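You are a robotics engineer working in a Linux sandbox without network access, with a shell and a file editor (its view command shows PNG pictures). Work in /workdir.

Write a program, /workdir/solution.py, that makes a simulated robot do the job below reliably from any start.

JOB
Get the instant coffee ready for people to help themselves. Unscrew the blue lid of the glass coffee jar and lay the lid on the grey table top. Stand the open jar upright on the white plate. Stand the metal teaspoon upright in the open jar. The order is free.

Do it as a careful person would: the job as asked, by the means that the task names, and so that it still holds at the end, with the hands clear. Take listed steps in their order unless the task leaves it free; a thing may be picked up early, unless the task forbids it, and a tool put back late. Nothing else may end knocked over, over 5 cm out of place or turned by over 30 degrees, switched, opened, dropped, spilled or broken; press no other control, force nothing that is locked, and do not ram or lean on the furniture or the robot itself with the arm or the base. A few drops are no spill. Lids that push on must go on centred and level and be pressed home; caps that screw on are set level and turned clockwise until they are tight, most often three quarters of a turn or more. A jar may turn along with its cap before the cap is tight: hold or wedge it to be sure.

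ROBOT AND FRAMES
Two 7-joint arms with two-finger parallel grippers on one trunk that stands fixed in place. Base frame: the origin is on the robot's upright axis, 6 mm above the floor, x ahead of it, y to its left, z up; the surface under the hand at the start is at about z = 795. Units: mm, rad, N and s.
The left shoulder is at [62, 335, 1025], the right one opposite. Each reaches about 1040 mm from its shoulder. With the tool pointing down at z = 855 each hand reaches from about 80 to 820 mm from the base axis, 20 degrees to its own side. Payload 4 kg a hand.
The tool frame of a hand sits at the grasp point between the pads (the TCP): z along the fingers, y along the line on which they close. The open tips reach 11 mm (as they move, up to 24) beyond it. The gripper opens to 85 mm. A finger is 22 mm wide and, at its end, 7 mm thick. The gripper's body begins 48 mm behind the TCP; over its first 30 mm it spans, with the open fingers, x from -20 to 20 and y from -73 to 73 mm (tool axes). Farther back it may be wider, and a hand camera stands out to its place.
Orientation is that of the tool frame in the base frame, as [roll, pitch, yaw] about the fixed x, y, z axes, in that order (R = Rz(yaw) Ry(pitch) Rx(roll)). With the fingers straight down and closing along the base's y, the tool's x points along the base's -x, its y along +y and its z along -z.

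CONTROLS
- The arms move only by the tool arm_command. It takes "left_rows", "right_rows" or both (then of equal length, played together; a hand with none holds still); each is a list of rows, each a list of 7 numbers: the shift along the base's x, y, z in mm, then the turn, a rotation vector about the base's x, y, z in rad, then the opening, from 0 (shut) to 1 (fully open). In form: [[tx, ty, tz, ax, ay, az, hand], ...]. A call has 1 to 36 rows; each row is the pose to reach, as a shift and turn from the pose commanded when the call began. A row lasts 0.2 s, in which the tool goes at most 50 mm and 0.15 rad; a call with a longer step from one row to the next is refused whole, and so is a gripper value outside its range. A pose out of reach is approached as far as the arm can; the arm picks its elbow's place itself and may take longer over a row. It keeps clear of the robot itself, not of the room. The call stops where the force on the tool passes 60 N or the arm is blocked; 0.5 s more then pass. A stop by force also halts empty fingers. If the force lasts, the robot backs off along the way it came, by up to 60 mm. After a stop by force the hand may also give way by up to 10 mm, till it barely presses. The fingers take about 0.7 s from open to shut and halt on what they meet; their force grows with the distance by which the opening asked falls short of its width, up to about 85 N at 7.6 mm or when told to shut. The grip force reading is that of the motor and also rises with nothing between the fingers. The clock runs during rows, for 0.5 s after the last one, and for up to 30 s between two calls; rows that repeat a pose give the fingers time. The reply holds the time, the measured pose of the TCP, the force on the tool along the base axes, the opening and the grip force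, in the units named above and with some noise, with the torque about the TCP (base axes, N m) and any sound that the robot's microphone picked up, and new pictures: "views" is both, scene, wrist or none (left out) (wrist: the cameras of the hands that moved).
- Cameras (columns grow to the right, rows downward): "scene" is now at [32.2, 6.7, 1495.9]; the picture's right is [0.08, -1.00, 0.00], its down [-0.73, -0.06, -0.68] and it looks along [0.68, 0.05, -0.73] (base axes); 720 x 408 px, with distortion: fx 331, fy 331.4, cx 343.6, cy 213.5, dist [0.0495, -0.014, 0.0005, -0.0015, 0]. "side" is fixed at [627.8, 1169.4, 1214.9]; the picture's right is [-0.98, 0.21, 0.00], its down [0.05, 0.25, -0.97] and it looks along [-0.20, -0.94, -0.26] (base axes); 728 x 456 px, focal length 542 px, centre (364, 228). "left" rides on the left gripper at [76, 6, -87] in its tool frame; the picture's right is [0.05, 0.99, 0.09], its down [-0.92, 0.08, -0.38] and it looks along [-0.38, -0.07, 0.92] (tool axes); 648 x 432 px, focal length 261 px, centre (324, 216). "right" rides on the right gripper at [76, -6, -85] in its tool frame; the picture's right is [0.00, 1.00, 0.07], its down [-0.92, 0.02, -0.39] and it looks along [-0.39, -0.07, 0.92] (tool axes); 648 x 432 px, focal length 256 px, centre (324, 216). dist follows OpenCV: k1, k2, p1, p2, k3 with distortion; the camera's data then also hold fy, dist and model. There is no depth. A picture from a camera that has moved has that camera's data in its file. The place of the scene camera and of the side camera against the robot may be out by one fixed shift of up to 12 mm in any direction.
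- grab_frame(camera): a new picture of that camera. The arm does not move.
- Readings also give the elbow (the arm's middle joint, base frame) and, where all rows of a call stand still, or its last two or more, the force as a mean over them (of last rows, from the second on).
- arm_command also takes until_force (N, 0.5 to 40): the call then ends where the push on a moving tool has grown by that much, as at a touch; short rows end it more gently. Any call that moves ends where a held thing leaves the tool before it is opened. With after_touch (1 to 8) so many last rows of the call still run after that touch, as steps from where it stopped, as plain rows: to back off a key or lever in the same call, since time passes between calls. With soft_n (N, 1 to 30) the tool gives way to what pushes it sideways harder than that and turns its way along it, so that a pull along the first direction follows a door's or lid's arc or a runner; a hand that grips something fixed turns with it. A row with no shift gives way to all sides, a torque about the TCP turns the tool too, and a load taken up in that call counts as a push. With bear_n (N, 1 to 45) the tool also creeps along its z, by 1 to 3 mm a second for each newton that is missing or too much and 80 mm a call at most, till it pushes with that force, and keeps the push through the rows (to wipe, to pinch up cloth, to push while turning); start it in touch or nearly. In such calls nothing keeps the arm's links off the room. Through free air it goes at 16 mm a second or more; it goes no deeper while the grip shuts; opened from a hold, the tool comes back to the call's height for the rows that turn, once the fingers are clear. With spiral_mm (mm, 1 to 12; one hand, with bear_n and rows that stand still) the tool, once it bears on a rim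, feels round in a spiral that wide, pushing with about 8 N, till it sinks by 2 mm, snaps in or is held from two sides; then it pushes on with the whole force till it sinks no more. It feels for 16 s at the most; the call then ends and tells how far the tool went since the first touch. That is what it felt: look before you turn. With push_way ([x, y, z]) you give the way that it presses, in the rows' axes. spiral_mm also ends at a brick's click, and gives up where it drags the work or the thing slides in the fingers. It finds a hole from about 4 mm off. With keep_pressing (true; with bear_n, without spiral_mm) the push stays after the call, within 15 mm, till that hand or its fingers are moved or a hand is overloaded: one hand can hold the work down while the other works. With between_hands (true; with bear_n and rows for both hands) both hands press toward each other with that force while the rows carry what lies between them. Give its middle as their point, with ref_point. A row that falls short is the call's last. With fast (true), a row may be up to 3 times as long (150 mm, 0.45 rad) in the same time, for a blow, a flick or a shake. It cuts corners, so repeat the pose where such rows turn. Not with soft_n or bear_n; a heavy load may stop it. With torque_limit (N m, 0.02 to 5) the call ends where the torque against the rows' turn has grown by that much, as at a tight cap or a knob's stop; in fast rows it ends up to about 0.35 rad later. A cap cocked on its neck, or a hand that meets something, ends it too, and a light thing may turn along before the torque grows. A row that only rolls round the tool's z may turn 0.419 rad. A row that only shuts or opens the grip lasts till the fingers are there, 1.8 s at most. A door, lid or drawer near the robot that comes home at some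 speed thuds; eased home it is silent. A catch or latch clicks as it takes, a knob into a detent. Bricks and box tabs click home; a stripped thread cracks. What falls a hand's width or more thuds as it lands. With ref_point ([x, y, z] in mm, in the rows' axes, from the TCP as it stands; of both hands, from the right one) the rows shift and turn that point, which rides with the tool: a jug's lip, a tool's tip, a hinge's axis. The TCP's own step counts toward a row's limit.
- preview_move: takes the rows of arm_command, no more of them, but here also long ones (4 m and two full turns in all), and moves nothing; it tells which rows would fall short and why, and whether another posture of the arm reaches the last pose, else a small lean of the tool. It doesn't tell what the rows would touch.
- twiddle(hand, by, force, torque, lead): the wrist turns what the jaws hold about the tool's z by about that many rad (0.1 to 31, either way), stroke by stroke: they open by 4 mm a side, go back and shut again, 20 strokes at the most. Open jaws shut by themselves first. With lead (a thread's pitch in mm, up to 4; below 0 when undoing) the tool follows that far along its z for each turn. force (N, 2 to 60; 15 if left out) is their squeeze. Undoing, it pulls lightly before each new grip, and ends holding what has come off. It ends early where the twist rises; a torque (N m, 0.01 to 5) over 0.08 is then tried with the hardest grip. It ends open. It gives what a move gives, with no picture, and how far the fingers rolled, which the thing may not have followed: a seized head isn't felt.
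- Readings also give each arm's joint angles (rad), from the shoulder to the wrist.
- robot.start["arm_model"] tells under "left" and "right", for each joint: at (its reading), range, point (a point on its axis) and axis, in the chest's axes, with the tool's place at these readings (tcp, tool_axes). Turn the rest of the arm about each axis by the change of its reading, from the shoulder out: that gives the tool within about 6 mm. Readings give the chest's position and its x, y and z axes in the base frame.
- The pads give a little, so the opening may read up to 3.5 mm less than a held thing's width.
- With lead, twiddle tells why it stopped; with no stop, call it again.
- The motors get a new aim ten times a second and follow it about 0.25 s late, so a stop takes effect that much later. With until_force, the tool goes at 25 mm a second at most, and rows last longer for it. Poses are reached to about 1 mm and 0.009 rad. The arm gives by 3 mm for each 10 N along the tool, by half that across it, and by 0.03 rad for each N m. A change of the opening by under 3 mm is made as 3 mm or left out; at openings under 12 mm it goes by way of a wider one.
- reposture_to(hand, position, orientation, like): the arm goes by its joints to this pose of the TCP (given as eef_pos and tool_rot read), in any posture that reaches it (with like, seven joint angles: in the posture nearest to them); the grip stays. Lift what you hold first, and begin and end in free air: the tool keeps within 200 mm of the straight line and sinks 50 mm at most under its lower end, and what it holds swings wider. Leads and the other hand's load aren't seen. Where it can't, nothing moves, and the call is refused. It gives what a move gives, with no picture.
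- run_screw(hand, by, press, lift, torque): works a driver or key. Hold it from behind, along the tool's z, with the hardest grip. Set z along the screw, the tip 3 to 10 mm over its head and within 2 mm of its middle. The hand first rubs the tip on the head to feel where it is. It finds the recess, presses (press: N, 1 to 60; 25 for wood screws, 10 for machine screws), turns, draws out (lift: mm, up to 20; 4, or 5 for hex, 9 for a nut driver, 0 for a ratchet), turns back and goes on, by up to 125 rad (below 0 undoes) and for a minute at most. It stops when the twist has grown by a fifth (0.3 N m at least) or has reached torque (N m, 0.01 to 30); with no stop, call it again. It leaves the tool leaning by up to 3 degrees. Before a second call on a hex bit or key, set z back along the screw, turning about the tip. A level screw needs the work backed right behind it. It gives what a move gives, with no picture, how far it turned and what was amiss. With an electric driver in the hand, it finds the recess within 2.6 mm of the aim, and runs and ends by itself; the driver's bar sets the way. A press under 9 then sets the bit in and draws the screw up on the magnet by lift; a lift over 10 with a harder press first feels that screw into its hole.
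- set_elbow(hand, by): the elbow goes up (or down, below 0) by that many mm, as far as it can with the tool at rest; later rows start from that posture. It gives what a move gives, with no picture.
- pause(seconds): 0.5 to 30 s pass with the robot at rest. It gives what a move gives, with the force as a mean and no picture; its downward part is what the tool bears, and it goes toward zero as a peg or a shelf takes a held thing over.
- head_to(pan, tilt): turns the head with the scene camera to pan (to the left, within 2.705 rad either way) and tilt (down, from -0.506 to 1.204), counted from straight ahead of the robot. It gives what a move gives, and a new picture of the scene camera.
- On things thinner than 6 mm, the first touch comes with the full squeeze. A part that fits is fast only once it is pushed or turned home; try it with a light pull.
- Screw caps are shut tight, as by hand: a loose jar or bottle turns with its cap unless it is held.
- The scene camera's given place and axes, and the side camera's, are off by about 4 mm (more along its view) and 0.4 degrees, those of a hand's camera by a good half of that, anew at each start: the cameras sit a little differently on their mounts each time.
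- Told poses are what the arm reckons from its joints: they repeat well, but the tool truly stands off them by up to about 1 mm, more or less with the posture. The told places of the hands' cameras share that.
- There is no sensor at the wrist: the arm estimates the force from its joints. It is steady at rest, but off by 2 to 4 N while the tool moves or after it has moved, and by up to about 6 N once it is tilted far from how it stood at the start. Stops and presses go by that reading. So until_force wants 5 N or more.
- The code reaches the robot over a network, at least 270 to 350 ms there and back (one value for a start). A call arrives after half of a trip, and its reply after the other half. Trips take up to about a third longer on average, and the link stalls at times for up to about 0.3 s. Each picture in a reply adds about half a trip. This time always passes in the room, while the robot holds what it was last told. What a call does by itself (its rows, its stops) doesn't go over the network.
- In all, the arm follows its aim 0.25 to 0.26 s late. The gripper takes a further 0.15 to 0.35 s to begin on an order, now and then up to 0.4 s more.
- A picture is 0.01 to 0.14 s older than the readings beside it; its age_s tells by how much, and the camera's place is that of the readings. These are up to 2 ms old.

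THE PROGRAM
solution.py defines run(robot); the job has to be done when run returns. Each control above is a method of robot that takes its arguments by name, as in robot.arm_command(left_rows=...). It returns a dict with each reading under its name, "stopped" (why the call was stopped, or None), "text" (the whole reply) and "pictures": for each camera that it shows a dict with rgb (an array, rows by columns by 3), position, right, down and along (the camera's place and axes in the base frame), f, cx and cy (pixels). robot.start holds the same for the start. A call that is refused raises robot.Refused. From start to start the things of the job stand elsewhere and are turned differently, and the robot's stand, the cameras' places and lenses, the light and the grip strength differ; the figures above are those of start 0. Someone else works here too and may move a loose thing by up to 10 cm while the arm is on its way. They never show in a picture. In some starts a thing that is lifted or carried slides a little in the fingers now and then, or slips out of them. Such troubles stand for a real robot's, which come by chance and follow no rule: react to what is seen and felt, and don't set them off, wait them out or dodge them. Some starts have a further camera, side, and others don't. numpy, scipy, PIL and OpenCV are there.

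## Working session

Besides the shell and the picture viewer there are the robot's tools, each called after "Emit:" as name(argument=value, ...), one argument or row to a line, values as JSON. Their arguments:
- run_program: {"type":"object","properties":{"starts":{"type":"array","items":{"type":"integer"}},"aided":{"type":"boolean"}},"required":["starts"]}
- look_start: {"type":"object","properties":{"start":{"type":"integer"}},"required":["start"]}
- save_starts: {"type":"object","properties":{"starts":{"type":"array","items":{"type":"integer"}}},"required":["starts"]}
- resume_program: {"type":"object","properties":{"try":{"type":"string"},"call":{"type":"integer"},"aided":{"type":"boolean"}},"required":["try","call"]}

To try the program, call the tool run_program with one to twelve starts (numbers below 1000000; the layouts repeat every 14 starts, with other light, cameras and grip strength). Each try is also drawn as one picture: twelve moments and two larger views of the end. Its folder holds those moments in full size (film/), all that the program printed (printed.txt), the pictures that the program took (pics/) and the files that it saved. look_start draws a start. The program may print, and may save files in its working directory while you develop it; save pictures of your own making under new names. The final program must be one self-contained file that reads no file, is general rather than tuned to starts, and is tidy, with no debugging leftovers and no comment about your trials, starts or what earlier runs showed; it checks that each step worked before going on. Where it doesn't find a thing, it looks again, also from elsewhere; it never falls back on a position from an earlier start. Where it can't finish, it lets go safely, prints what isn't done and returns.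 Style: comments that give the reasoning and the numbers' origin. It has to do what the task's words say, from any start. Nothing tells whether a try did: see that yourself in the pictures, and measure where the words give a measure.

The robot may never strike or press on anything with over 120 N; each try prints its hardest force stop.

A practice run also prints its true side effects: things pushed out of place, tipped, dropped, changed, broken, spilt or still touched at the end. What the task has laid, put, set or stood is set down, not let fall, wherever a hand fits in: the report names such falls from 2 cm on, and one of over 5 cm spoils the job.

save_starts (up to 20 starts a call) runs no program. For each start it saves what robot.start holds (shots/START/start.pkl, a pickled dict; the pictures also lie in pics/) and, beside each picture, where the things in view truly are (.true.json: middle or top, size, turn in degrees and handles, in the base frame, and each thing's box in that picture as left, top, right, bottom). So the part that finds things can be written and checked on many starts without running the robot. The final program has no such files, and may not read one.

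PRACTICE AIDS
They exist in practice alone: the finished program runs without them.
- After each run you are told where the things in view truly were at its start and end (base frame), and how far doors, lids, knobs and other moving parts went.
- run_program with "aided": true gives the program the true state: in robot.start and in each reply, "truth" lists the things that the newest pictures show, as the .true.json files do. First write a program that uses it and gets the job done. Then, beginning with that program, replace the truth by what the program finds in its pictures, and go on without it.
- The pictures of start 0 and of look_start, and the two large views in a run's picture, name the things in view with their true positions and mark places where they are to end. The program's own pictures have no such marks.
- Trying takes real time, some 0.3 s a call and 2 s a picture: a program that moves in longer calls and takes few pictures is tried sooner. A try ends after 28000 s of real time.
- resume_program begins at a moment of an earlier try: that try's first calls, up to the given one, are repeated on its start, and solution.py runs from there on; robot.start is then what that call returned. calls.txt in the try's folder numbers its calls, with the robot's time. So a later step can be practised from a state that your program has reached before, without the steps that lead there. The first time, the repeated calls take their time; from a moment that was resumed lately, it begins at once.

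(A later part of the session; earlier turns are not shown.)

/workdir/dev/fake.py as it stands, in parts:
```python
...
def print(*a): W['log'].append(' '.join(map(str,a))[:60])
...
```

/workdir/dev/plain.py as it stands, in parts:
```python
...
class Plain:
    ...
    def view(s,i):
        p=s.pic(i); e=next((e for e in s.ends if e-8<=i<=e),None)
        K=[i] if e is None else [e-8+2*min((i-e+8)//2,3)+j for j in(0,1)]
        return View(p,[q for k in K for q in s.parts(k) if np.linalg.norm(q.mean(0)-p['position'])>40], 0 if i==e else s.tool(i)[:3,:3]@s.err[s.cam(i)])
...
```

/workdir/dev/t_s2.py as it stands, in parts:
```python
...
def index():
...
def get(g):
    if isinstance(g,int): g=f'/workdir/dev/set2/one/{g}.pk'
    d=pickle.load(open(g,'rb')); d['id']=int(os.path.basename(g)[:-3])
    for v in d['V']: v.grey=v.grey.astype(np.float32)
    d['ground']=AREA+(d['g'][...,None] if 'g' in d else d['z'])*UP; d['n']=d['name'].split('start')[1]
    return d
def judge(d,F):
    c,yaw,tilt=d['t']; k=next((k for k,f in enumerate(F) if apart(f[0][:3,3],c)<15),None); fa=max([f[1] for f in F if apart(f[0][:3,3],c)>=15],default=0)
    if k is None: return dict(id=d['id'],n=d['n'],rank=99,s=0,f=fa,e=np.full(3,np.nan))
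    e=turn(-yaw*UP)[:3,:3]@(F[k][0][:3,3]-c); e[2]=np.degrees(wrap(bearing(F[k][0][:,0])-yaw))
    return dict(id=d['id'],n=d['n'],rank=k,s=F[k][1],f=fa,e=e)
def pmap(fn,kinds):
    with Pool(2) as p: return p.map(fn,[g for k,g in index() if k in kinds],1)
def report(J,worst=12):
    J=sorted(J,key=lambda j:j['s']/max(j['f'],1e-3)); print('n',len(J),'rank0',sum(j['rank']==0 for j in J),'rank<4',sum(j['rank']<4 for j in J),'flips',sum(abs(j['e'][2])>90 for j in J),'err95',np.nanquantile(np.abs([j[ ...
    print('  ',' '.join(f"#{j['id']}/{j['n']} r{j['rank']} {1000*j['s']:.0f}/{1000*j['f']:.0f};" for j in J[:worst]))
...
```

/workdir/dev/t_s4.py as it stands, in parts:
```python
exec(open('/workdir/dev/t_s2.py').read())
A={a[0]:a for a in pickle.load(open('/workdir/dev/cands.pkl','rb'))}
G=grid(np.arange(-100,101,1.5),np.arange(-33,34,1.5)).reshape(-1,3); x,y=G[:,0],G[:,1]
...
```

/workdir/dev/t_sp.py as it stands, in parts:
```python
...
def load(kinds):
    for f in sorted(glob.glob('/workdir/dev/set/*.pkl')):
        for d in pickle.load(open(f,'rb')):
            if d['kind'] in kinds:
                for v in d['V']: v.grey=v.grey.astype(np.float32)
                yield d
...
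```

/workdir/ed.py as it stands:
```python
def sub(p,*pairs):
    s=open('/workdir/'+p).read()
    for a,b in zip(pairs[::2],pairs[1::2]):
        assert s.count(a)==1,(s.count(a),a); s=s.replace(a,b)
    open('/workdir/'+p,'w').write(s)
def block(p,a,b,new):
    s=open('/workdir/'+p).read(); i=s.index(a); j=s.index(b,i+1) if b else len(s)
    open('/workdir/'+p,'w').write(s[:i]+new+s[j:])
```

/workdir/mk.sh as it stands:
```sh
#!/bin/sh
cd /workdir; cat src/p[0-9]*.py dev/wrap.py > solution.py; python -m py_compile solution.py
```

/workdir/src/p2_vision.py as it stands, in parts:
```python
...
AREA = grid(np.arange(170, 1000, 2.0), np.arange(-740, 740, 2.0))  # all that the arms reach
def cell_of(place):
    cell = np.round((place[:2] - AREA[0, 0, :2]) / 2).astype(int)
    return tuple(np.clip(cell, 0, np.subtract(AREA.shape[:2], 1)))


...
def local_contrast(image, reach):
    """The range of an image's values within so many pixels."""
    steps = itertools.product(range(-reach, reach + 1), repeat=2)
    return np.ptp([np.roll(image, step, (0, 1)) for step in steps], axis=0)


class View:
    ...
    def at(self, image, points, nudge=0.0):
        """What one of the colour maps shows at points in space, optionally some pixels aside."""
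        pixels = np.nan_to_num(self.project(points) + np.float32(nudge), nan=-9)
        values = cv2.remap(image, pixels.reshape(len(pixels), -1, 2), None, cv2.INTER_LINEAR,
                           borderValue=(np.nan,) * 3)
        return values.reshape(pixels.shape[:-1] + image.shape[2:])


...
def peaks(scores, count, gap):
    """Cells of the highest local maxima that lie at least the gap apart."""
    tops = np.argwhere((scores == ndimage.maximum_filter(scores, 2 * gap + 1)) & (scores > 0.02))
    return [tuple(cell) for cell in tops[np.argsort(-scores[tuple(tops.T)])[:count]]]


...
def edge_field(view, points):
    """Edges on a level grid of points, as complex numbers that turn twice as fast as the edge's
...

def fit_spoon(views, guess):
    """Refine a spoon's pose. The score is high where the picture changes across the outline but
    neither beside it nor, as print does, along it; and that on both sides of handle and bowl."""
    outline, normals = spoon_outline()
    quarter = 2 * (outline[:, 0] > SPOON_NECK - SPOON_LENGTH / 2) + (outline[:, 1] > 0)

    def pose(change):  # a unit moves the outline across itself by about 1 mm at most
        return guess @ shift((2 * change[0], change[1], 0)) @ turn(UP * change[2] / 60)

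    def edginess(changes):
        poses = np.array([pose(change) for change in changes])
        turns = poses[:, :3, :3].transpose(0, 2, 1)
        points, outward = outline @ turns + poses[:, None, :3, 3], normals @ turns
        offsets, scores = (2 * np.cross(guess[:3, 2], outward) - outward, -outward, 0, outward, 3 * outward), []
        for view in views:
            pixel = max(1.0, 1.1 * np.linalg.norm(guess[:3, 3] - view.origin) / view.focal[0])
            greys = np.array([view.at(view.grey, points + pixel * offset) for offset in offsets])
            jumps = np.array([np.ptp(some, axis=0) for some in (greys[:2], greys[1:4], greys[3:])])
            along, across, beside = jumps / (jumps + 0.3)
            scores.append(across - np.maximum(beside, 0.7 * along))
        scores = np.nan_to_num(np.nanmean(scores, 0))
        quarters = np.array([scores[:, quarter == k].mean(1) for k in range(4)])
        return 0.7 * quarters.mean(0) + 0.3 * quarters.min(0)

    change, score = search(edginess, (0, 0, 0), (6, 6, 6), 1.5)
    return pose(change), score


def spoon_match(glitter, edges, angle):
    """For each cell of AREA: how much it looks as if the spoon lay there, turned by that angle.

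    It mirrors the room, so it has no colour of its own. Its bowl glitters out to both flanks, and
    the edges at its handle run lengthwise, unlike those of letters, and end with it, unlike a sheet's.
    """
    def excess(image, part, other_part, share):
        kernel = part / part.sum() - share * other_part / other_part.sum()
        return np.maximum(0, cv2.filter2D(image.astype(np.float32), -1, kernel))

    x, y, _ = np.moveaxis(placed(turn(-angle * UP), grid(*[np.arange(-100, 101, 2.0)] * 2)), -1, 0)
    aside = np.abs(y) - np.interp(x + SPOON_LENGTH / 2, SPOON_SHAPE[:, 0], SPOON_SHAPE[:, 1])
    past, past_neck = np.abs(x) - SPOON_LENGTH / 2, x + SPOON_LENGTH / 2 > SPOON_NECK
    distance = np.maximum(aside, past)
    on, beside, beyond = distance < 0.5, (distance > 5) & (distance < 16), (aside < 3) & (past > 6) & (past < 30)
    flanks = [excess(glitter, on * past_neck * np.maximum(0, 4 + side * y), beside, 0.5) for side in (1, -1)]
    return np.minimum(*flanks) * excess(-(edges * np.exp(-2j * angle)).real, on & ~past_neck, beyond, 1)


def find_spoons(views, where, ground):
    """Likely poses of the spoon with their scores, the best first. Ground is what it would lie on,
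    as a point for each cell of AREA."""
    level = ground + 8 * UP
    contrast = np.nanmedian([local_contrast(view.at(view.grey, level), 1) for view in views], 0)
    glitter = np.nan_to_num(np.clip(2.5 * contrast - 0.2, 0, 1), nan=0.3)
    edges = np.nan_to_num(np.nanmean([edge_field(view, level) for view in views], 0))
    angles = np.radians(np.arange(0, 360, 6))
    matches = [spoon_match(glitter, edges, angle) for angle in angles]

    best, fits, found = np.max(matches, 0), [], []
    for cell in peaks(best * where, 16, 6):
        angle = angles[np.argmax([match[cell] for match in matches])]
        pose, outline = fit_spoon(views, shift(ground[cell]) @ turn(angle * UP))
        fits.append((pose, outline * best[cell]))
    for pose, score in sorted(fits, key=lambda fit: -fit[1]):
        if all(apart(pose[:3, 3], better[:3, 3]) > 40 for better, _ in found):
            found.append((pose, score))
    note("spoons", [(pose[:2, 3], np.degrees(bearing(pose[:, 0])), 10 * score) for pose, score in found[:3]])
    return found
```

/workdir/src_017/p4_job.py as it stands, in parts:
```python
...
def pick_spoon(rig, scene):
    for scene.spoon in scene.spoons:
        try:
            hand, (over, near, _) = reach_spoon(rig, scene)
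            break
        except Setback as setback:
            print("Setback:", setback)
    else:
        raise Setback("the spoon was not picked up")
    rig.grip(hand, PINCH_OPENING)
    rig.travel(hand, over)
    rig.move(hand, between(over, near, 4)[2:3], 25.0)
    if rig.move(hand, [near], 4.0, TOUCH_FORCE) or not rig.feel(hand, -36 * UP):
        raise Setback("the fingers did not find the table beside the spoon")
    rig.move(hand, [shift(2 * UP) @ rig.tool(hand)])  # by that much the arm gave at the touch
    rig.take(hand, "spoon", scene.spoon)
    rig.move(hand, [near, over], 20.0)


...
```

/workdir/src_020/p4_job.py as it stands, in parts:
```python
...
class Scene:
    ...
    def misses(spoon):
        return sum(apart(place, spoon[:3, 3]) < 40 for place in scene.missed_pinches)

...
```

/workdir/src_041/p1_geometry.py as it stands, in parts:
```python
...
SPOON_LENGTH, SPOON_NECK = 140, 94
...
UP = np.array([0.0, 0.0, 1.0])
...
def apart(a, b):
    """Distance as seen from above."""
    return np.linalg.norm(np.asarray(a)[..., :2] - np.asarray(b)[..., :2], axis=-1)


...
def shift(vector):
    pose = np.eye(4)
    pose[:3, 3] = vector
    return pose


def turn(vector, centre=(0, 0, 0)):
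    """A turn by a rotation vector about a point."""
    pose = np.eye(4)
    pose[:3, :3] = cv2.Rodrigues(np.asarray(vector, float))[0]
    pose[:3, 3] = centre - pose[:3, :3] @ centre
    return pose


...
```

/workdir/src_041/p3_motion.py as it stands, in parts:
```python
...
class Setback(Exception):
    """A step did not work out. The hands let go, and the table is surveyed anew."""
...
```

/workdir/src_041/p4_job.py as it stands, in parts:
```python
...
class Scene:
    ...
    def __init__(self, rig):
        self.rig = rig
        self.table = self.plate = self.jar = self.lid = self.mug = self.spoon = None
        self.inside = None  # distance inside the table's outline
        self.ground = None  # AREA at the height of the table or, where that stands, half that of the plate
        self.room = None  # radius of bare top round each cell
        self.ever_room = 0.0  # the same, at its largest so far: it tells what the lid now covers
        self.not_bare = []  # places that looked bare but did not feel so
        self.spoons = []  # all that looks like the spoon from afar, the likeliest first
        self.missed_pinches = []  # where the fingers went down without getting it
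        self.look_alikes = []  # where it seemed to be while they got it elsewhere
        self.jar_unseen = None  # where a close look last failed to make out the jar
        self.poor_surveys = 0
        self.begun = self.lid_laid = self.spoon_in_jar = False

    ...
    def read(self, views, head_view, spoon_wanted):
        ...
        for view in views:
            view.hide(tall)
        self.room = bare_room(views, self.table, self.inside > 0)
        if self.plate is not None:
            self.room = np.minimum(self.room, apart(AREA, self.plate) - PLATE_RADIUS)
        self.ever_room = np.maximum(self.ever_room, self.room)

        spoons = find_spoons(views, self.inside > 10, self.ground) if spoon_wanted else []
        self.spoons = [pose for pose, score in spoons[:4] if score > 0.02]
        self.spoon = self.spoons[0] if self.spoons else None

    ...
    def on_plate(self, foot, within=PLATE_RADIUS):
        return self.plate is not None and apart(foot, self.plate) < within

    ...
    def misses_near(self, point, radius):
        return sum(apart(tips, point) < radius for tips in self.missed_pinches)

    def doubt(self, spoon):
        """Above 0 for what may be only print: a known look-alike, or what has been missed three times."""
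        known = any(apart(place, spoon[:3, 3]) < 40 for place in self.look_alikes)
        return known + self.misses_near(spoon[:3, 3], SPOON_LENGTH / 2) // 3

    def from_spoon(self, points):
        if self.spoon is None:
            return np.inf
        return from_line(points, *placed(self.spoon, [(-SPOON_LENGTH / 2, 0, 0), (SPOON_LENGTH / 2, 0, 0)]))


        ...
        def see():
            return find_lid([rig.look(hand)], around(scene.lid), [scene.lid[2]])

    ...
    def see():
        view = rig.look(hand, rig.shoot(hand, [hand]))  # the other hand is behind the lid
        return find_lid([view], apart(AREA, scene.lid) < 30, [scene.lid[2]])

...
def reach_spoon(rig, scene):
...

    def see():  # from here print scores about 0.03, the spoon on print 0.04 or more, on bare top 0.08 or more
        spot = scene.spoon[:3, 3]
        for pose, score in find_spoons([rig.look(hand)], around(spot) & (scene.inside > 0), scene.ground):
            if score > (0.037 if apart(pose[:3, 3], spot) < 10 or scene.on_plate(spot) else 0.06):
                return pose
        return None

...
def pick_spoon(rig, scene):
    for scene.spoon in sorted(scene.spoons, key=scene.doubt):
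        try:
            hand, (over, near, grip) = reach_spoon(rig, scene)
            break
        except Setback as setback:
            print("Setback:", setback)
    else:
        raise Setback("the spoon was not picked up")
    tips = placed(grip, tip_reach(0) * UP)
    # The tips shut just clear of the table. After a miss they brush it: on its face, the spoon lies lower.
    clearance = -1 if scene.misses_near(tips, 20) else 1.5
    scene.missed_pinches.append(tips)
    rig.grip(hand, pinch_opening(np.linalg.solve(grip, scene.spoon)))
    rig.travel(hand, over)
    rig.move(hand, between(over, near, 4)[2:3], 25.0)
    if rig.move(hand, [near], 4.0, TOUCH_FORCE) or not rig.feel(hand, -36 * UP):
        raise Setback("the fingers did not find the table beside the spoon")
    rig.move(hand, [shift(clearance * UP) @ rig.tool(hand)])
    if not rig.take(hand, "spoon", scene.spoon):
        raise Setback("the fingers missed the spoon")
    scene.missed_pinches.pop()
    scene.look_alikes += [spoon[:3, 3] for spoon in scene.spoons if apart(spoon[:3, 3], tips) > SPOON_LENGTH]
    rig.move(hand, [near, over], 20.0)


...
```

View /tmp/a.png

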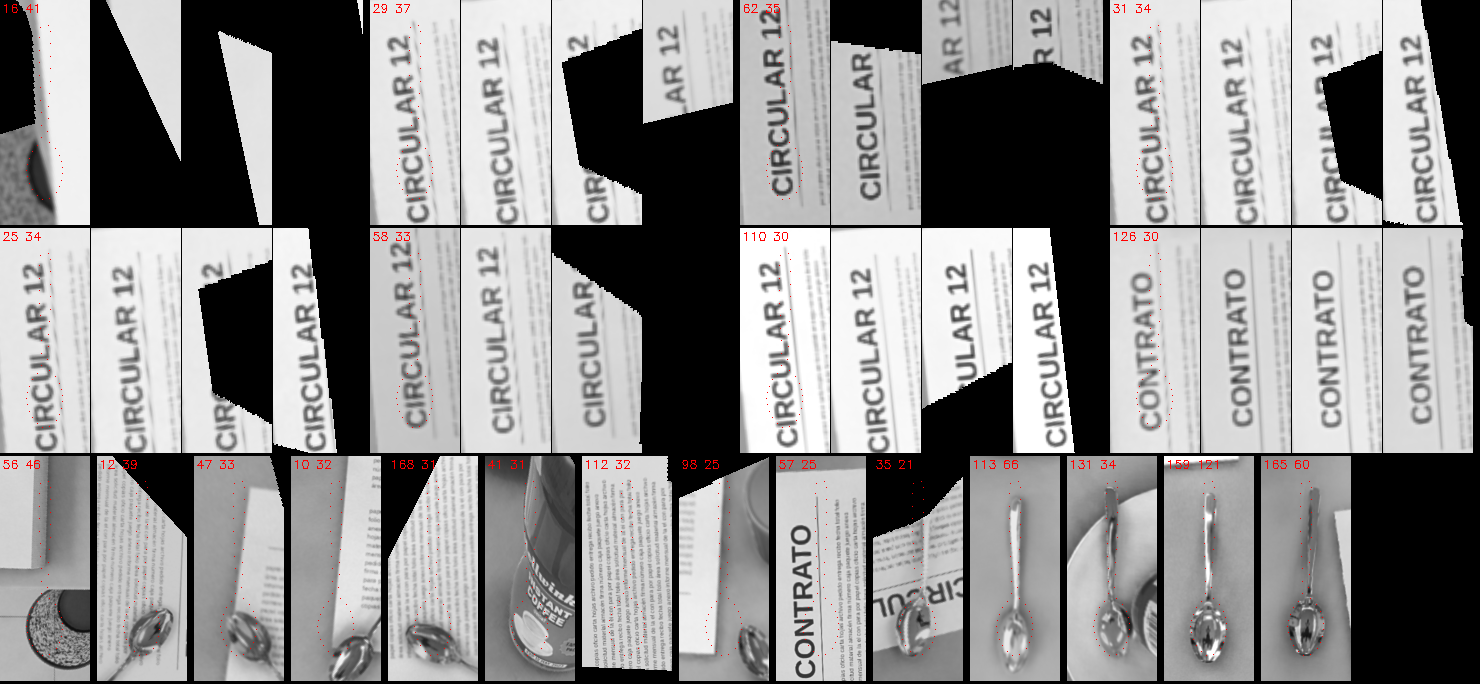

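```bash
cd /workdir && cat > /tmp/z.py <<'E'
exec(open('/workdir/dev/t_s2.py').read())
A={a[0]:a for a in pickle.load(open('/workdir/dev/cands.pkl','rb'))}
def f(g):
    d=get(g); c=cell_of(d['t'][0]); sl=np.s_[max(c[0]-70,0):c[0]+70,max(c[1]-70,0):c[1]+70]; level=d['ground']+8*UP; views=d['V']
    contrast = np.nanmedian([local_contrast(view.at(view.grey, level), 1) for view in views], 0)
    glitter = np.nan_to_num(np.clip(2.5 * contrast - 0.2, 0, 1), nan=0.3)[sl]
    edges = np.nan_to_num(np.nanmean([edge_field(view, level) for view in views], 0))[sl]
    angles = np.radians(np.arange(0, 360, 6)); M=np.array([spoon_match(glitter, edges, a) for a in angles])*(apart(AREA[sl],d['t'][0])<20)
    k,i,j=np.unravel_index(M.argmax(),M.shape); p=shift(d['ground'][sl][i,j])@turn(angles[k]*UP)
    old=sorted([(p_,o*b) for p_,o,b in A[d['id']][2]],key=lambda x:-x[1])
    return d['id'],p,[judge(d,F)['e'] for F in (old,[(p,1)],[fit_spoon(views,p)])]
R=pmap(f,'C'); pickle.dump(R,open('/tmp/prop.pkl','wb')); E=np.array([r[2] for r in R])
for k,n in enumerate(('old','prop','new')): print(n,'mean',np.nanmean(E[:,k],0),'q',*np.nanquantile(np.abs(E[:,k]),[.5,.9,.95,1],axis=0))
for r in R:
    if (np.abs(r[2][2])>(5,2,3)).any() or (np.abs(r[2][0])>(5,2,3)).any(): print(r[0],*r[2])
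E
time python /tmp/z.py 2>&1 | grep -v -i warn
```

```text
old mean [-0.4  0.2  0.1] q [1.4 0.6 0.5] [3.2 1.5 3.1] [4.8 1.9 3.5] [11.4  3.5  6.4]
prop mean [-1.4  0.3  0.3] q [2.7 1.8 2. ] [6.3 5.  5. ] [6.9 6.3 6. ] [10.2  8.8 10. ]
new mean [-0.5 -0.   0.5] q [1.2 0.5 0.6] [3.3 1.7 2.7] [4.4 2.6 3.6] [13.1  3.6 10.4]
14 [-5.1  0.9  0.4] [-0.3  3.  -1. ] [-4.9 -2.9  3.3]
34 [nan nan nan] [-4.4 -6.7  9. ] [-1.4 -2.1  4. ]
35 [-2.   0.9  0.1] [nan nan nan] [-2.3 -1.5 10.4]
40 [-1.4 -1.3 -3.8] [-10.2   1.3  -2. ] [-1.2  1.  -1.3]
53 [-4.6 -1.9  0.5] [ 1.1 -1.9 -2. ] [-4.9 -3.2  1.9]
111 [-6.  -0.6 -3.3] [1.2 1.9 1. ] [ 0.5  0.  -1.5]
113 [-11.4   0.4   4. ] [-6.3 -0.5  4. ] [-13.1  -0.2   2.9]
131 [ 1.7  2.6 -6. ] [-6.6  8.8 -6. ] [-3.5  2.5 -6. ]
155 [ 2.5  1.9 -6.4] [ 5.7 -1.2  1. ] [ 2.7 -0.9 -1.5]
159 [-0.5  0.3  0.9] [-2.9 -2.2  3. ] [-6.   0.7  1.9]
164 [-1.1 -3.5  3.4] [-7.   1.2 -2. ] [-1.1 -3.5  3.4]
165 [-0.3 -0.4  0.4] [-6.3 -8.8 10. ] [-0.4 -3.6  3.9]
185 [6.3 1.2 3.1] [-0.5 -3.6  7. ] [ 2.8 -0.1  1.6]
194 [0.4 1.  3.2] [-4.1 -0.7  0. ] [0.4 1.2 2.9]
real	0m22.210s
user	0m41.959s
sys	0m0.980s
```

```bash
cd /workdir && cat > /tmp/z.py <<'E'
exec(open('/workdir/dev/t_s2.py').read())
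P={r[0]:r[1] for r in pickle.load(open('/tmp/prop.pkl','rb'))}
s=open('/workdir/src/p2_vision.py').read(); s=s[s.index('def fit_spoon'):s.index('def spoon_match')]
exec(s.replace('def fit_spoon','def wide').replace('(6, 6, 6)','(6, 10.5, 10.5)'))
exec(s.replace('def fit_spoon','def fine').replace('(6, 6, 6), 1.5','(5, 10, 10), 1.0'))
def f(g):
    d=get(g); p=P[d['id']]; V=d['V']; Fs=[fit_spoon(V,fit_spoon(V,p)[0]),wide(V,p),fine(V,p)]
    return d['id'],[judge(d,[F])['e'] for F in Fs],[round(F[1],2) for F in Fs]
R=pmap(f,'C'); E=np.array([r[1] for r in R])
for k,n in enumerate(('twice','wide','fine')): print(n,'mean',np.nanmean(E[:,k],0),'q',*np.nanquantile(np.abs(E[:,k]),[.5,.9,.95,1],axis=0))
for r in R:
    if (np.abs(r[1])>(5,2,3.5)).any(): print(r[0],*r[1],*r[2])
E
time python /tmp/z.py 2>&1 | grep -v -i warn
```

```text
twice mean [-0.4  0.   0.3] q [1.  0.5 0.6] [3.  1.6 1.9] [4.  2.6 3.1] [13.1  3.5  6. ]
wide mean [-0.5  0.1  0.2] q [1.2 0.5 0.6] [3.3 1.6 2.1] [4.9 2.1 3.3] [13.1  3.5 10.4]
fine mean [-0.4  0.2  0.1] q [1.2 0.5 0.4] [3.2 1.4 1.7] [5.  1.9 2.9] [13.3  3.2  6.2]
14 [-4.9 -2.9  3.3] [-4.9 -2.9  3.3] [-5.3  0.8  0.2] 0.15 0.15 0.17
35 [-1.2 -3.2  5.1] [-2.3 -1.5 10.4] [-7.2  0.8  0.2] 0.09 0.07 0.08
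53 [-4.9 -3.2  1.9] [-4.9 -3.2  1.9] [-4.9 -3.2  1.8] 0.15 0.15 0.15
113 [-13.1  -0.2   2.9] [-13.1  -0.2   2.9] [-13.3  -0.2   2.8] 0.13 0.13 0.13
131 [-3.5  2.5 -6. ] [-5.2  1.1 -9.2] [-3.2  2.7 -6.2] 0.11 0.12 0.11
139 [2.5 1.9 0.2] [2.5 1.9 0.2] [ 1.7  2.8 -0.9] 0.16 0.16 0.16
155 [ 2.7 -0.9 -1.5] [ 2.6  2.1 -6.2] [-0.8 -1.8 -3.3] 0.1 0.1 0.12
159 [-0.8  0.1  0.9] [-6.   0.7  1.9] [-1.   0.2  0.6] 0.21 0.14 0.22
164 [-1.1 -3.5  3.4] [-1.1 -3.5  3.4] [-1.5 -0.2  0.1] 0.11 0.11 0.12
184 [ 0.3 -0.3  0.6] [ 0.9  2.  -1.5] [ 1.1  1.9 -1.6] 0.15 0.15 0.15
185 [ 2.8 -0.1  1.6] [ 2.8 -0.1  1.6] [6.4 1.1 3.2] 0.13 0.13 0.12
real	0m16.556s
user	0m28.434s
sys	0m3.395s
```

```bash
cd /workdir && cat > /tmp/e.py <<'E'
from ed import *
sub('src/p2_vision.py','''    for cell in peaks(best * where, 16, 6):
        angle = angles[np.argmax([match[cell] for match in matches])]
        pose, outline = fit_spoon(views, shift(ground[cell]) @ turn(angle * UP))
''','''    for cell in peaks(best * where, 14, 6):  # a small gap, since bold print beside the spoon may match better
        pose = shift(ground[cell]) @ turn(angles[np.argmax([match[cell] for match in matches])] * UP)
        for _ in range(2):  # its shadow can draw the match farther aside than one fit searches
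            pose, outline = fit_spoon(views, pose)
''')
sub('src/p4_job.py',
'''        self.look_alikes = []  # where it seemed to be while they got it elsewhere
''','''        self.look_alikes = []  # where it seemed to be from afar, but was not
''',
'''        self.spoons = [pose for pose, score in spoons[:4] if score > 0.02]
''','''        spoons.sort(key=lambda spoon: -spoon[1] * self.trust(spoon[0][:3, 3]))
        self.spoons = [pose for pose, score in spoons if score > 0.008][:4]  # a faint spoon scores 0.02
''',
'''    def see():  # from here print scores about 0.03, the spoon on print 0.04 or more, on bare top 0.08 or more
''','''    def see():  # print scores up to 0.04; the spoon 0.05 or more, but on bold print or the plate as little as 0.02
''',
'''(0.037 if apart(pose[:3, 3], spot) < 10 or scene.on_plate(spot) else 0.06)''','''(0.02 if apart(pose[:3, 3], spot) < 10 or scene.on_plate(spot) else 0.045)''',
'''    for scene.spoon in sorted(scene.spoons, key=scene.doubt):
''','''    for scene.spoon in scene.spoons:
''',
'''            print("Setback:", setback)
    else:
        raise Setback("the spoon was not picked up")
''','''            print("Setback:", setback)
            scene.look_alikes.append(scene.spoon[:3, 3])
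    else:
        scene.poor_surveys += 1
        raise Setback("the spoon was not picked up")
''')
block('src/p4_job.py','    def doubt(self','    def from_spoon','''    def trust(self, point):
        """How far to believe in a spoon seen there: half as far for each false alarm or every two misses."""
        alarms = sum(apart(place, point) < 30 for place in self.look_alikes)
        return 0.5 ** (alarms + self.misses_near(point, SPOON_LENGTH / 2) / 2)

''')
E
PYTHONPATH=. python /tmp/e.py; grep -n "doubt" src/*.py dev/fake.py; cat > /tmp/z.py <<'E'
exec(open('/workdir/dev/t_s2.py').read())
def f(g): d=get(g); return judge(d,find_spoons(d['V'],d['where'],d['ground']))
for k in 'SCF':
    J=pmap(f,k); report(J,6 if k!='F' else 0); print('  true',np.sort([round(1000*j['s']) for j in J])[:16],'false',[(j['id'],round(1000*j['f'])) for j in sorted(J,key=lambda j:-j['f'])[:8]])
    if k!='F': print('  off',[(j['id'],j['e']) for j in J if (np.abs(j['e'])>(6,3.5,4)).any()])
E
cp /tmp/z.py dev/t_s5.py; (time python /tmp/z.py) > /tmp/z.out 2>&1 &
sleep 570; grep -v -i warn /tmp/z.out
```

```text
n 105 rank0 103 rank<4 105 flips 0 err95 [3.4 2.9 1.8] maxfalse 41
   #17/49 r1 30/40; #128/37 r1 25/29; #186/39 r0 21/20; #16/49 r0 46/41; #110/47 r0 42/30; #121/53 r0 40/27;
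  true [21 25 30 32 35 39 40 42 42 43 44 46 46 47 47 48] false [(16, 41), (2, 40), (17, 40), (7, 38), (29, 37), (28, 37), (62, 35), (31, 35)]
  off [(73, array([-0.5, -4.6,  0.5])), (128, array([ 3.4, -2.6, -6. ]))]
n 75 rank0 75 rank<4 75 flips 0 err95 [3.9 2.6 3. ] maxfalse 39
   #35/44 r0 27/23; #131/37 r0 34/23; #189/39 r0 26/16; #168/41 r0 68/31; #155/21 r0 55/25; #12/82 r0 94/39;
  true [26 27 34 50 51 55 56 57 59 62 62 66 68 68 69 71] false [(12, 39), (47, 34), (10, 32), (9, 32), (168, 31), (41, 30), (118, 27), (108, 27)]
  off [(35, array([-1.2, -3.2,  5.1])), (113, array([-13.1,  -0.2,   2.9])), (131, array([-3.5,  2.5, -6. ]))]
```

```bash
cd /workdir && grep -v -i warn /tmp/z.out | tail -7; ./mk.sh && cat dev/exp_print.py >> solution.py && echo "CYCLES = 8" >> solution.py
```

```text
n 27 rank0 0 rank<4 0 flips 0 err95 [nan nan nan] maxfalse 48
   
  true [0 0 0 0 0 0 0 0 0 0 0 0 0 0 0 0] false [(56, 48), (112, 32), (57, 26), (54, 26), (133, 24), (136, 22), (134, 21), (190, 20)]

real	9m49.527s
user	19m1.681s
sys	0m13.341s
```

Emit:
run_program(
  starts=[33,49,39,54,66],
  aided=true,
)

```text
start 33: the program ran to its end; ended at 643 s after 255 calls; force stops 0; side effects: none; picture: runs/047_start33/film.png
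truly, at the start (base frame, mm): coffee jar middle [436.0, 226.0, 881.0], turned 20.0 degrees; sorting table top top [597.0, -17.0, 799.0], turned 87.0 degrees; side plate middle [430.0, -225.0, 809.0], turned 99.0 degrees; teaspoon middle [413.0, 70.0, 806.0], turned 104.0 degrees; lid middle [436.0, 226.0, 954.0], turned 108.0 degrees; mug middle [433.0, 394.0, 847.0], turned 81.0 degrees
truly, at the end (base frame, mm): coffee jar middle [436.0, 226.0, 881.0], turned 20.0 degrees; sorting table top top [597.0, -17.0, 799.0], turned 87.0 degrees; side plate middle [430.0, -225.0, 809.0], turned 99.0 degrees; teaspoon middle [592.0, 207.0, 811.0], turned 108.0 degrees; original contract middle [698.0, 204.0, 801.0], turned 96.0 degrees; lid middle [436.0, 226.0, 954.0], turned 108.0 degrees; mug middle [433.0, 394.0, 847.0], turned 81.0 degrees; blank paper block middle [741.0, 469.0, 814.0], turned 87.0 degrees; requisition form middle [710.0, -153.0, 800.0], its own corners [[836.0, -277.0, 799.0], [862.0, -62.0, 800.0], [585.0, -29.0, 799.0], [559.0, -243.0, 799.0]], 100% lying open; circular middle [697.0, -422.0, 800.0], its own corners [[837.0, -530.0, 799.0], [836.0, -314.0, 800.0], [557.0, -315.0, 799.0], [558.0, -531.0, 799.0]], 100% lying open
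[413.  70.] tilt 0 rank [0] GOT
[610. 231.] tilt 3 rank [0] Setback: stopped in row 5 (left hand): the held thing left the tool; the commanded pose is now the measured one
[615. 233.] tilt 5 rank [0] Setback: the fingers missed the spoon
[667. 174.] tilt 5 rank [0] Setback: stopped in row 5 (left hand): the held thing left the tool; the commanded pose is now the measured one
[674. 178.] tilt 5 rank [0] Setback: stopped in row 5 (left hand): the held thing left the tool; the commanded pose is now the measured one
[681. 183.] tilt 0 rank [0] Setback: lost
[689. 189.] tilt 18 rank [0] GOT
[740. 180.] tilt 18 rank [0] GOT
calls 255 real 1301 cpu 133

start 49: the program ran to its end; ended at 686 s after 268 calls; force stops 0; side effects: none; picture: runs/047_start49/film.png
truly, at the start (base frame, mm): coffee jar middle [638.0, -32.0, 882.0], turned -80.0 degrees; sorting table top top [543.0, -26.0, 800.0], turned -89.0 degrees; side plate middle [746.0, 177.0, 810.0], turned 36.0 degrees; teaspoon middle [661.0, -301.0, 807.0], turned 8.0 degrees; lid middle [638.0, -32.0, 954.0], turned -39.0 degrees; requisition form middle [421.0, 102.0, 800.0], its own corners [[288.0, 217.0, 800.0], [276.0, 2.0, 800.0], [555.0, -13.0, 800.0], [566.0, 203.0, 800.0]], 100% lying open; original contract middle [427.0, -230.0, 802.0], turned -87.0 degrees
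truly, at the end (base frame, mm): coffee jar middle [638.0, -32.0, 882.0], turned -80.0 degrees; sorting table top top [543.0, -26.0, 800.0], turned -89.0 degrees; side plate middle [746.0, 177.0, 810.0], turned 36.0 degrees; teaspoon middle [485.0, 134.0, 808.0], turned 0.0 degrees; requisition form middle [422.0, 105.0, 800.0], its own corners [[290.0, 222.0, 800.0], [275.0, 7.0, 800.0], [554.0, -13.0, 800.0], [569.0, 203.0, 800.0]], 100% lying open; lid middle [638.0, -32.0, 954.0], turned -39.0 degrees; circular middle [417.0, 372.0, 800.0], its own corners [[270.0, 470.0, 800.0], [286.0, 254.0, 800.0], [564.0, 274.0, 800.0], [549.0, 489.0, 800.0]], 100% lying open; original contract middle [427.0, -230.0, 802.0], turned -87.0 degrees; blank paper block middle [426.0, -491.0, 815.0], turned -98.0 degrees; mug middle [712.0, -493.0, 848.0], turned -148.0 degrees
[ 661. -301.] tilt 0 rank [0] GOT
[430. 120.] tilt 7 rank [0] GOT
Setback: stopped (left hand): the held thing left the tool; the commanded pose is now the measured one
[456. 211.] tilt 150 rank [0] GOT
[ 363. -177.] tilt 155 rank [0] GOT
[532. 164.] tilt 176 rank [0] GOT
[467.  52.] tilt 176 rank [0] Setback: the spoon is not where it was
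Setback: the spoon is not where it was
Setback: the spoon is not where it was
Setback: the spoon is not where it was
Setback: the spoon was not picked up
[467.  52.] tilt 176 rank [0] GOT
[480. 471.] tilt 176 rank [0] GOT
calls 268 real 1489 cpu 143

start 39: the program ran to its end; ended at 663 s after 271 calls; force stops 0; side effects: none; picture: runs/047_start39/film.png
truly, at the start (base frame, mm): coffee jar middle [713.0, 47.0, 878.0], turned -147.0 degrees; sorting table top top [492.0, 92.0, 796.0], turned -85.0 degrees; side plate middle [627.0, 460.0, 806.0], turned -12.0 degrees; teaspoon middle [762.0, -126.0, 803.0], turned -53.0 degrees; requisition form middle [361.0, 210.0, 797.0], its own corners [[219.0, 315.0, 797.0], [224.0, 99.0, 797.0], [503.0, 106.0, 797.0], [498.0, 322.0, 797.0]], 100% lying open; original contract middle [494.0, -38.0, 798.0], turned -79.0 degrees; lid middle [713.0, 47.0, 950.0], turned -128.0 degrees; blank paper block middle [515.0, -310.0, 811.0], turned -78.0 degrees; circular middle [335.0, 479.0, 797.0], its own corners [[182.0, 566.0, 797.0], [213.0, 352.0, 797.0], [489.0, 393.0, 797.0], [458.0, 606.0, 797.0]], 100% lying open
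truly, at the end (base frame, mm): coffee jar middle [713.0, 47.0, 878.0], turned -147.0 degrees; sorting table top top [492.0, 92.0, 796.0], turned -85.0 degrees; side plate middle [627.0, 460.0, 806.0], turned -12.0 degrees; teaspoon middle [498.0, -480.0, 807.0], turned 81.0 degrees; blank paper block middle [515.0, -310.0, 811.0], turned -78.0 degrees; mug middle [761.0, -276.0, 844.0], turned -71.0 degrees; original contract middle [494.0, -38.0, 798.0], turned -79.0 degrees; circular middle [335.0, 479.0, 797.0], its own corners [[182.0, 566.0, 797.0], [213.0, 352.0, 797.0], [489.0, 393.0, 797.0], [458.0, 606.0, 797.0]], 100% lying open
[ 762. -126.] tilt 0 rank [0] GOT
[497. 163.] tilt 5 rank [0] GOT
[432. 247.] tilt 17 rank [0] Setback: stopped in row 5 (right hand): the held thing left the tool; the commanded pose is now the measured one
[448. 254.] tilt 13 rank [0] Setback: stopped in row 5 (right hand): the held thing left the tool; the commanded pose is now the measured one
[454. 268.] tilt 17 rank [0] GOT
Setback: stopped in row 2 (right hand): the held thing left the tool; the commanded pose is now the measured one
[375. 286.] tilt 0 rank [0] Setback: stopped in row 4 (right hand): the held thing left the tool; the commanded pose is now the measured one
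[376. 292.] tilt 13 rank [0] GOT
Setback: stopped (right hand): the held thing left the tool; the commanded pose is now the measured one
[352. 305.] tilt 176 rank [0] GOT
calls 271 real 1426 cpu 133

start 54: the program ran to its end; ended at 711 s after 275 calls; force stops 0; side effects: none; picture: runs/047_start54/film.png
truly, at the start (base frame, mm): coffee jar middle [724.0, -81.0, 877.0], turned -116.0 degrees; sorting table top top [610.0, -96.0, 796.0], turned -97.0 degrees; side plate middle [804.0, 268.0, 806.0], turned 74.0 degrees; teaspoon middle [771.0, -281.0, 803.0], turned 128.0 degrees; original contract middle [508.0, -266.0, 798.0], turned -118.0 degrees; requisition form middle [507.0, 48.0, 796.0], its own corners [[391.0, 180.0, 796.0], [349.0, -32.0, 796.0], [623.0, -85.0, 796.0], [664.0, 127.0, 796.0]], 100% lying open; circular middle [540.0, 316.0, 796.0], its own corners [[408.0, 433.0, 796.0], [393.0, 218.0, 796.0], [671.0, 198.0, 796.0], [686.0, 414.0, 796.0]], 100% lying open; lid middle [724.0, -81.0, 950.0], turned -72.0 degrees
truly, at the end (base frame, mm): coffee jar middle [724.0, -81.0, 877.0], turned -116.0 degrees; sorting table top top [610.0, -96.0, 796.0], turned -97.0 degrees; side plate middle [804.0, 268.0, 806.0], turned 74.0 degrees; teaspoon middle [465.0, -24.0, 803.0], turned -11.0 degrees; requisition form middle [507.0, 48.0, 796.0], its own corners [[391.0, 180.0, 796.0], [349.0, -32.0, 796.0], [623.0, -85.0, 796.0], [664.0, 127.0, 796.0]], 100% lying open; original contract middle [508.0, -266.0, 798.0], turned -118.0 degrees; lid middle [724.0, -81.0, 950.0], turned -72.0 degrees; circular middle [540.0, 316.0, 796.0], its own corners [[408.0, 433.0, 796.0], [393.0, 218.0, 796.0], [672.0, 198.0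, 796.0], [687.0, 414.0, 796.0]], 100% lying open; blank paper block middle [419.0, -544.0, 811.0], turned -98.0 degrees; mug middle [713.0, -593.0, 843.0], turned -45.0 degrees
[ 771. -281.] tilt 0 rank [0] GOT
[ 574. -223.] tilt 2 rank [0] GOT
[ 415. -239.] tilt 5 rank [0] GOT
[417. 161.] tilt 4 rank [0] GOT
[635. 343.] tilt 9 rank [0] GOT
[514. 157.] tilt 8 rank [0] GOT
[471. 414.] tilt 18 rank [0] GOT
[469.  19.] tilt 18 rank [0] GOT
calls 275 real 1502 cpu 132

start 66: the program ran to its end; ended at 698 s after 272 calls; force stops 0; side effects: none; picture: runs/047_start66/film.png
truly, at the start (base frame, mm): coffee jar middle [724.0, -105.0, 881.0], turned 75.0 degrees; sorting table top top [621.0, -125.0, 800.0], turned -85.0 degrees; side plate middle [751.0, 166.0, 809.0], turned 43.0 degrees; teaspoon middle [849.0, -149.0, 807.0], turned -95.0 degrees; circular middle [465.0, 262.0, 800.0], its own corners [[312.0, 349.0, 800.0], [343.0, 135.0, 800.0], [619.0, 175.0, 800.0], [588.0, 389.0, 800.0]], 100% lying open; requisition form middle [490.0, -7.0, 800.0], its own corners [[348.0, 98.0, 800.0], [353.0, -118.0, 800.0], [632.0, -111.0, 800.0], [627.0, 104.0, 800.0]], 100% lying open
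truly, at the end (base frame, mm): coffee jar middle [724.0, -105.0, 881.0], turned 75.0 degrees; sorting table top top [621.0, -125.0, 800.0], turned -85.0 degrees; side plate middle [751.0, 166.0, 809.0], turned 43.0 degrees; teaspoon middle [575.0, 348.0, 807.0], turned 160.0 degrees; circular middle [465.0, 262.0, 800.0], its own corners [[311.0, 349.0, 800.0], [343.0, 135.0, 800.0], [619.0, 176.0, 800.0], [587.0, 390.0, 800.0]], 100% lying open; requisition form middle [486.0, -5.0, 800.0], its own corners [[341.0, 95.0, 800.0], [352.0, -121.0, 800.0], [631.0, -106.0, 800.0], [619.0, 110.0, 800.0]], 100% lying open; blank paper block middle [594.0, -572.0, 814.0], turned -94.0 degrees; original contract middle [612.0, -319.0, 801.0], turned -88.0 degrees
[ 849. -149.] tilt 0 rank [0] GOT
[428. -19.] tilt 18 rank [0] GOT
[512.  51.] tilt 17 rank [0] GOT
[555. -21.] tilt 17 rank [0] GOT
[ 514. -194.] tilt 18 rank [0] GOT
[378. 254.] tilt 13 rank [0] GOT
[486.  -9.] tilt 13 rank [0] GOT
[384. 254.] tilt 13 rank [0] GOT
calls 272 real 1497 cpu 130
```

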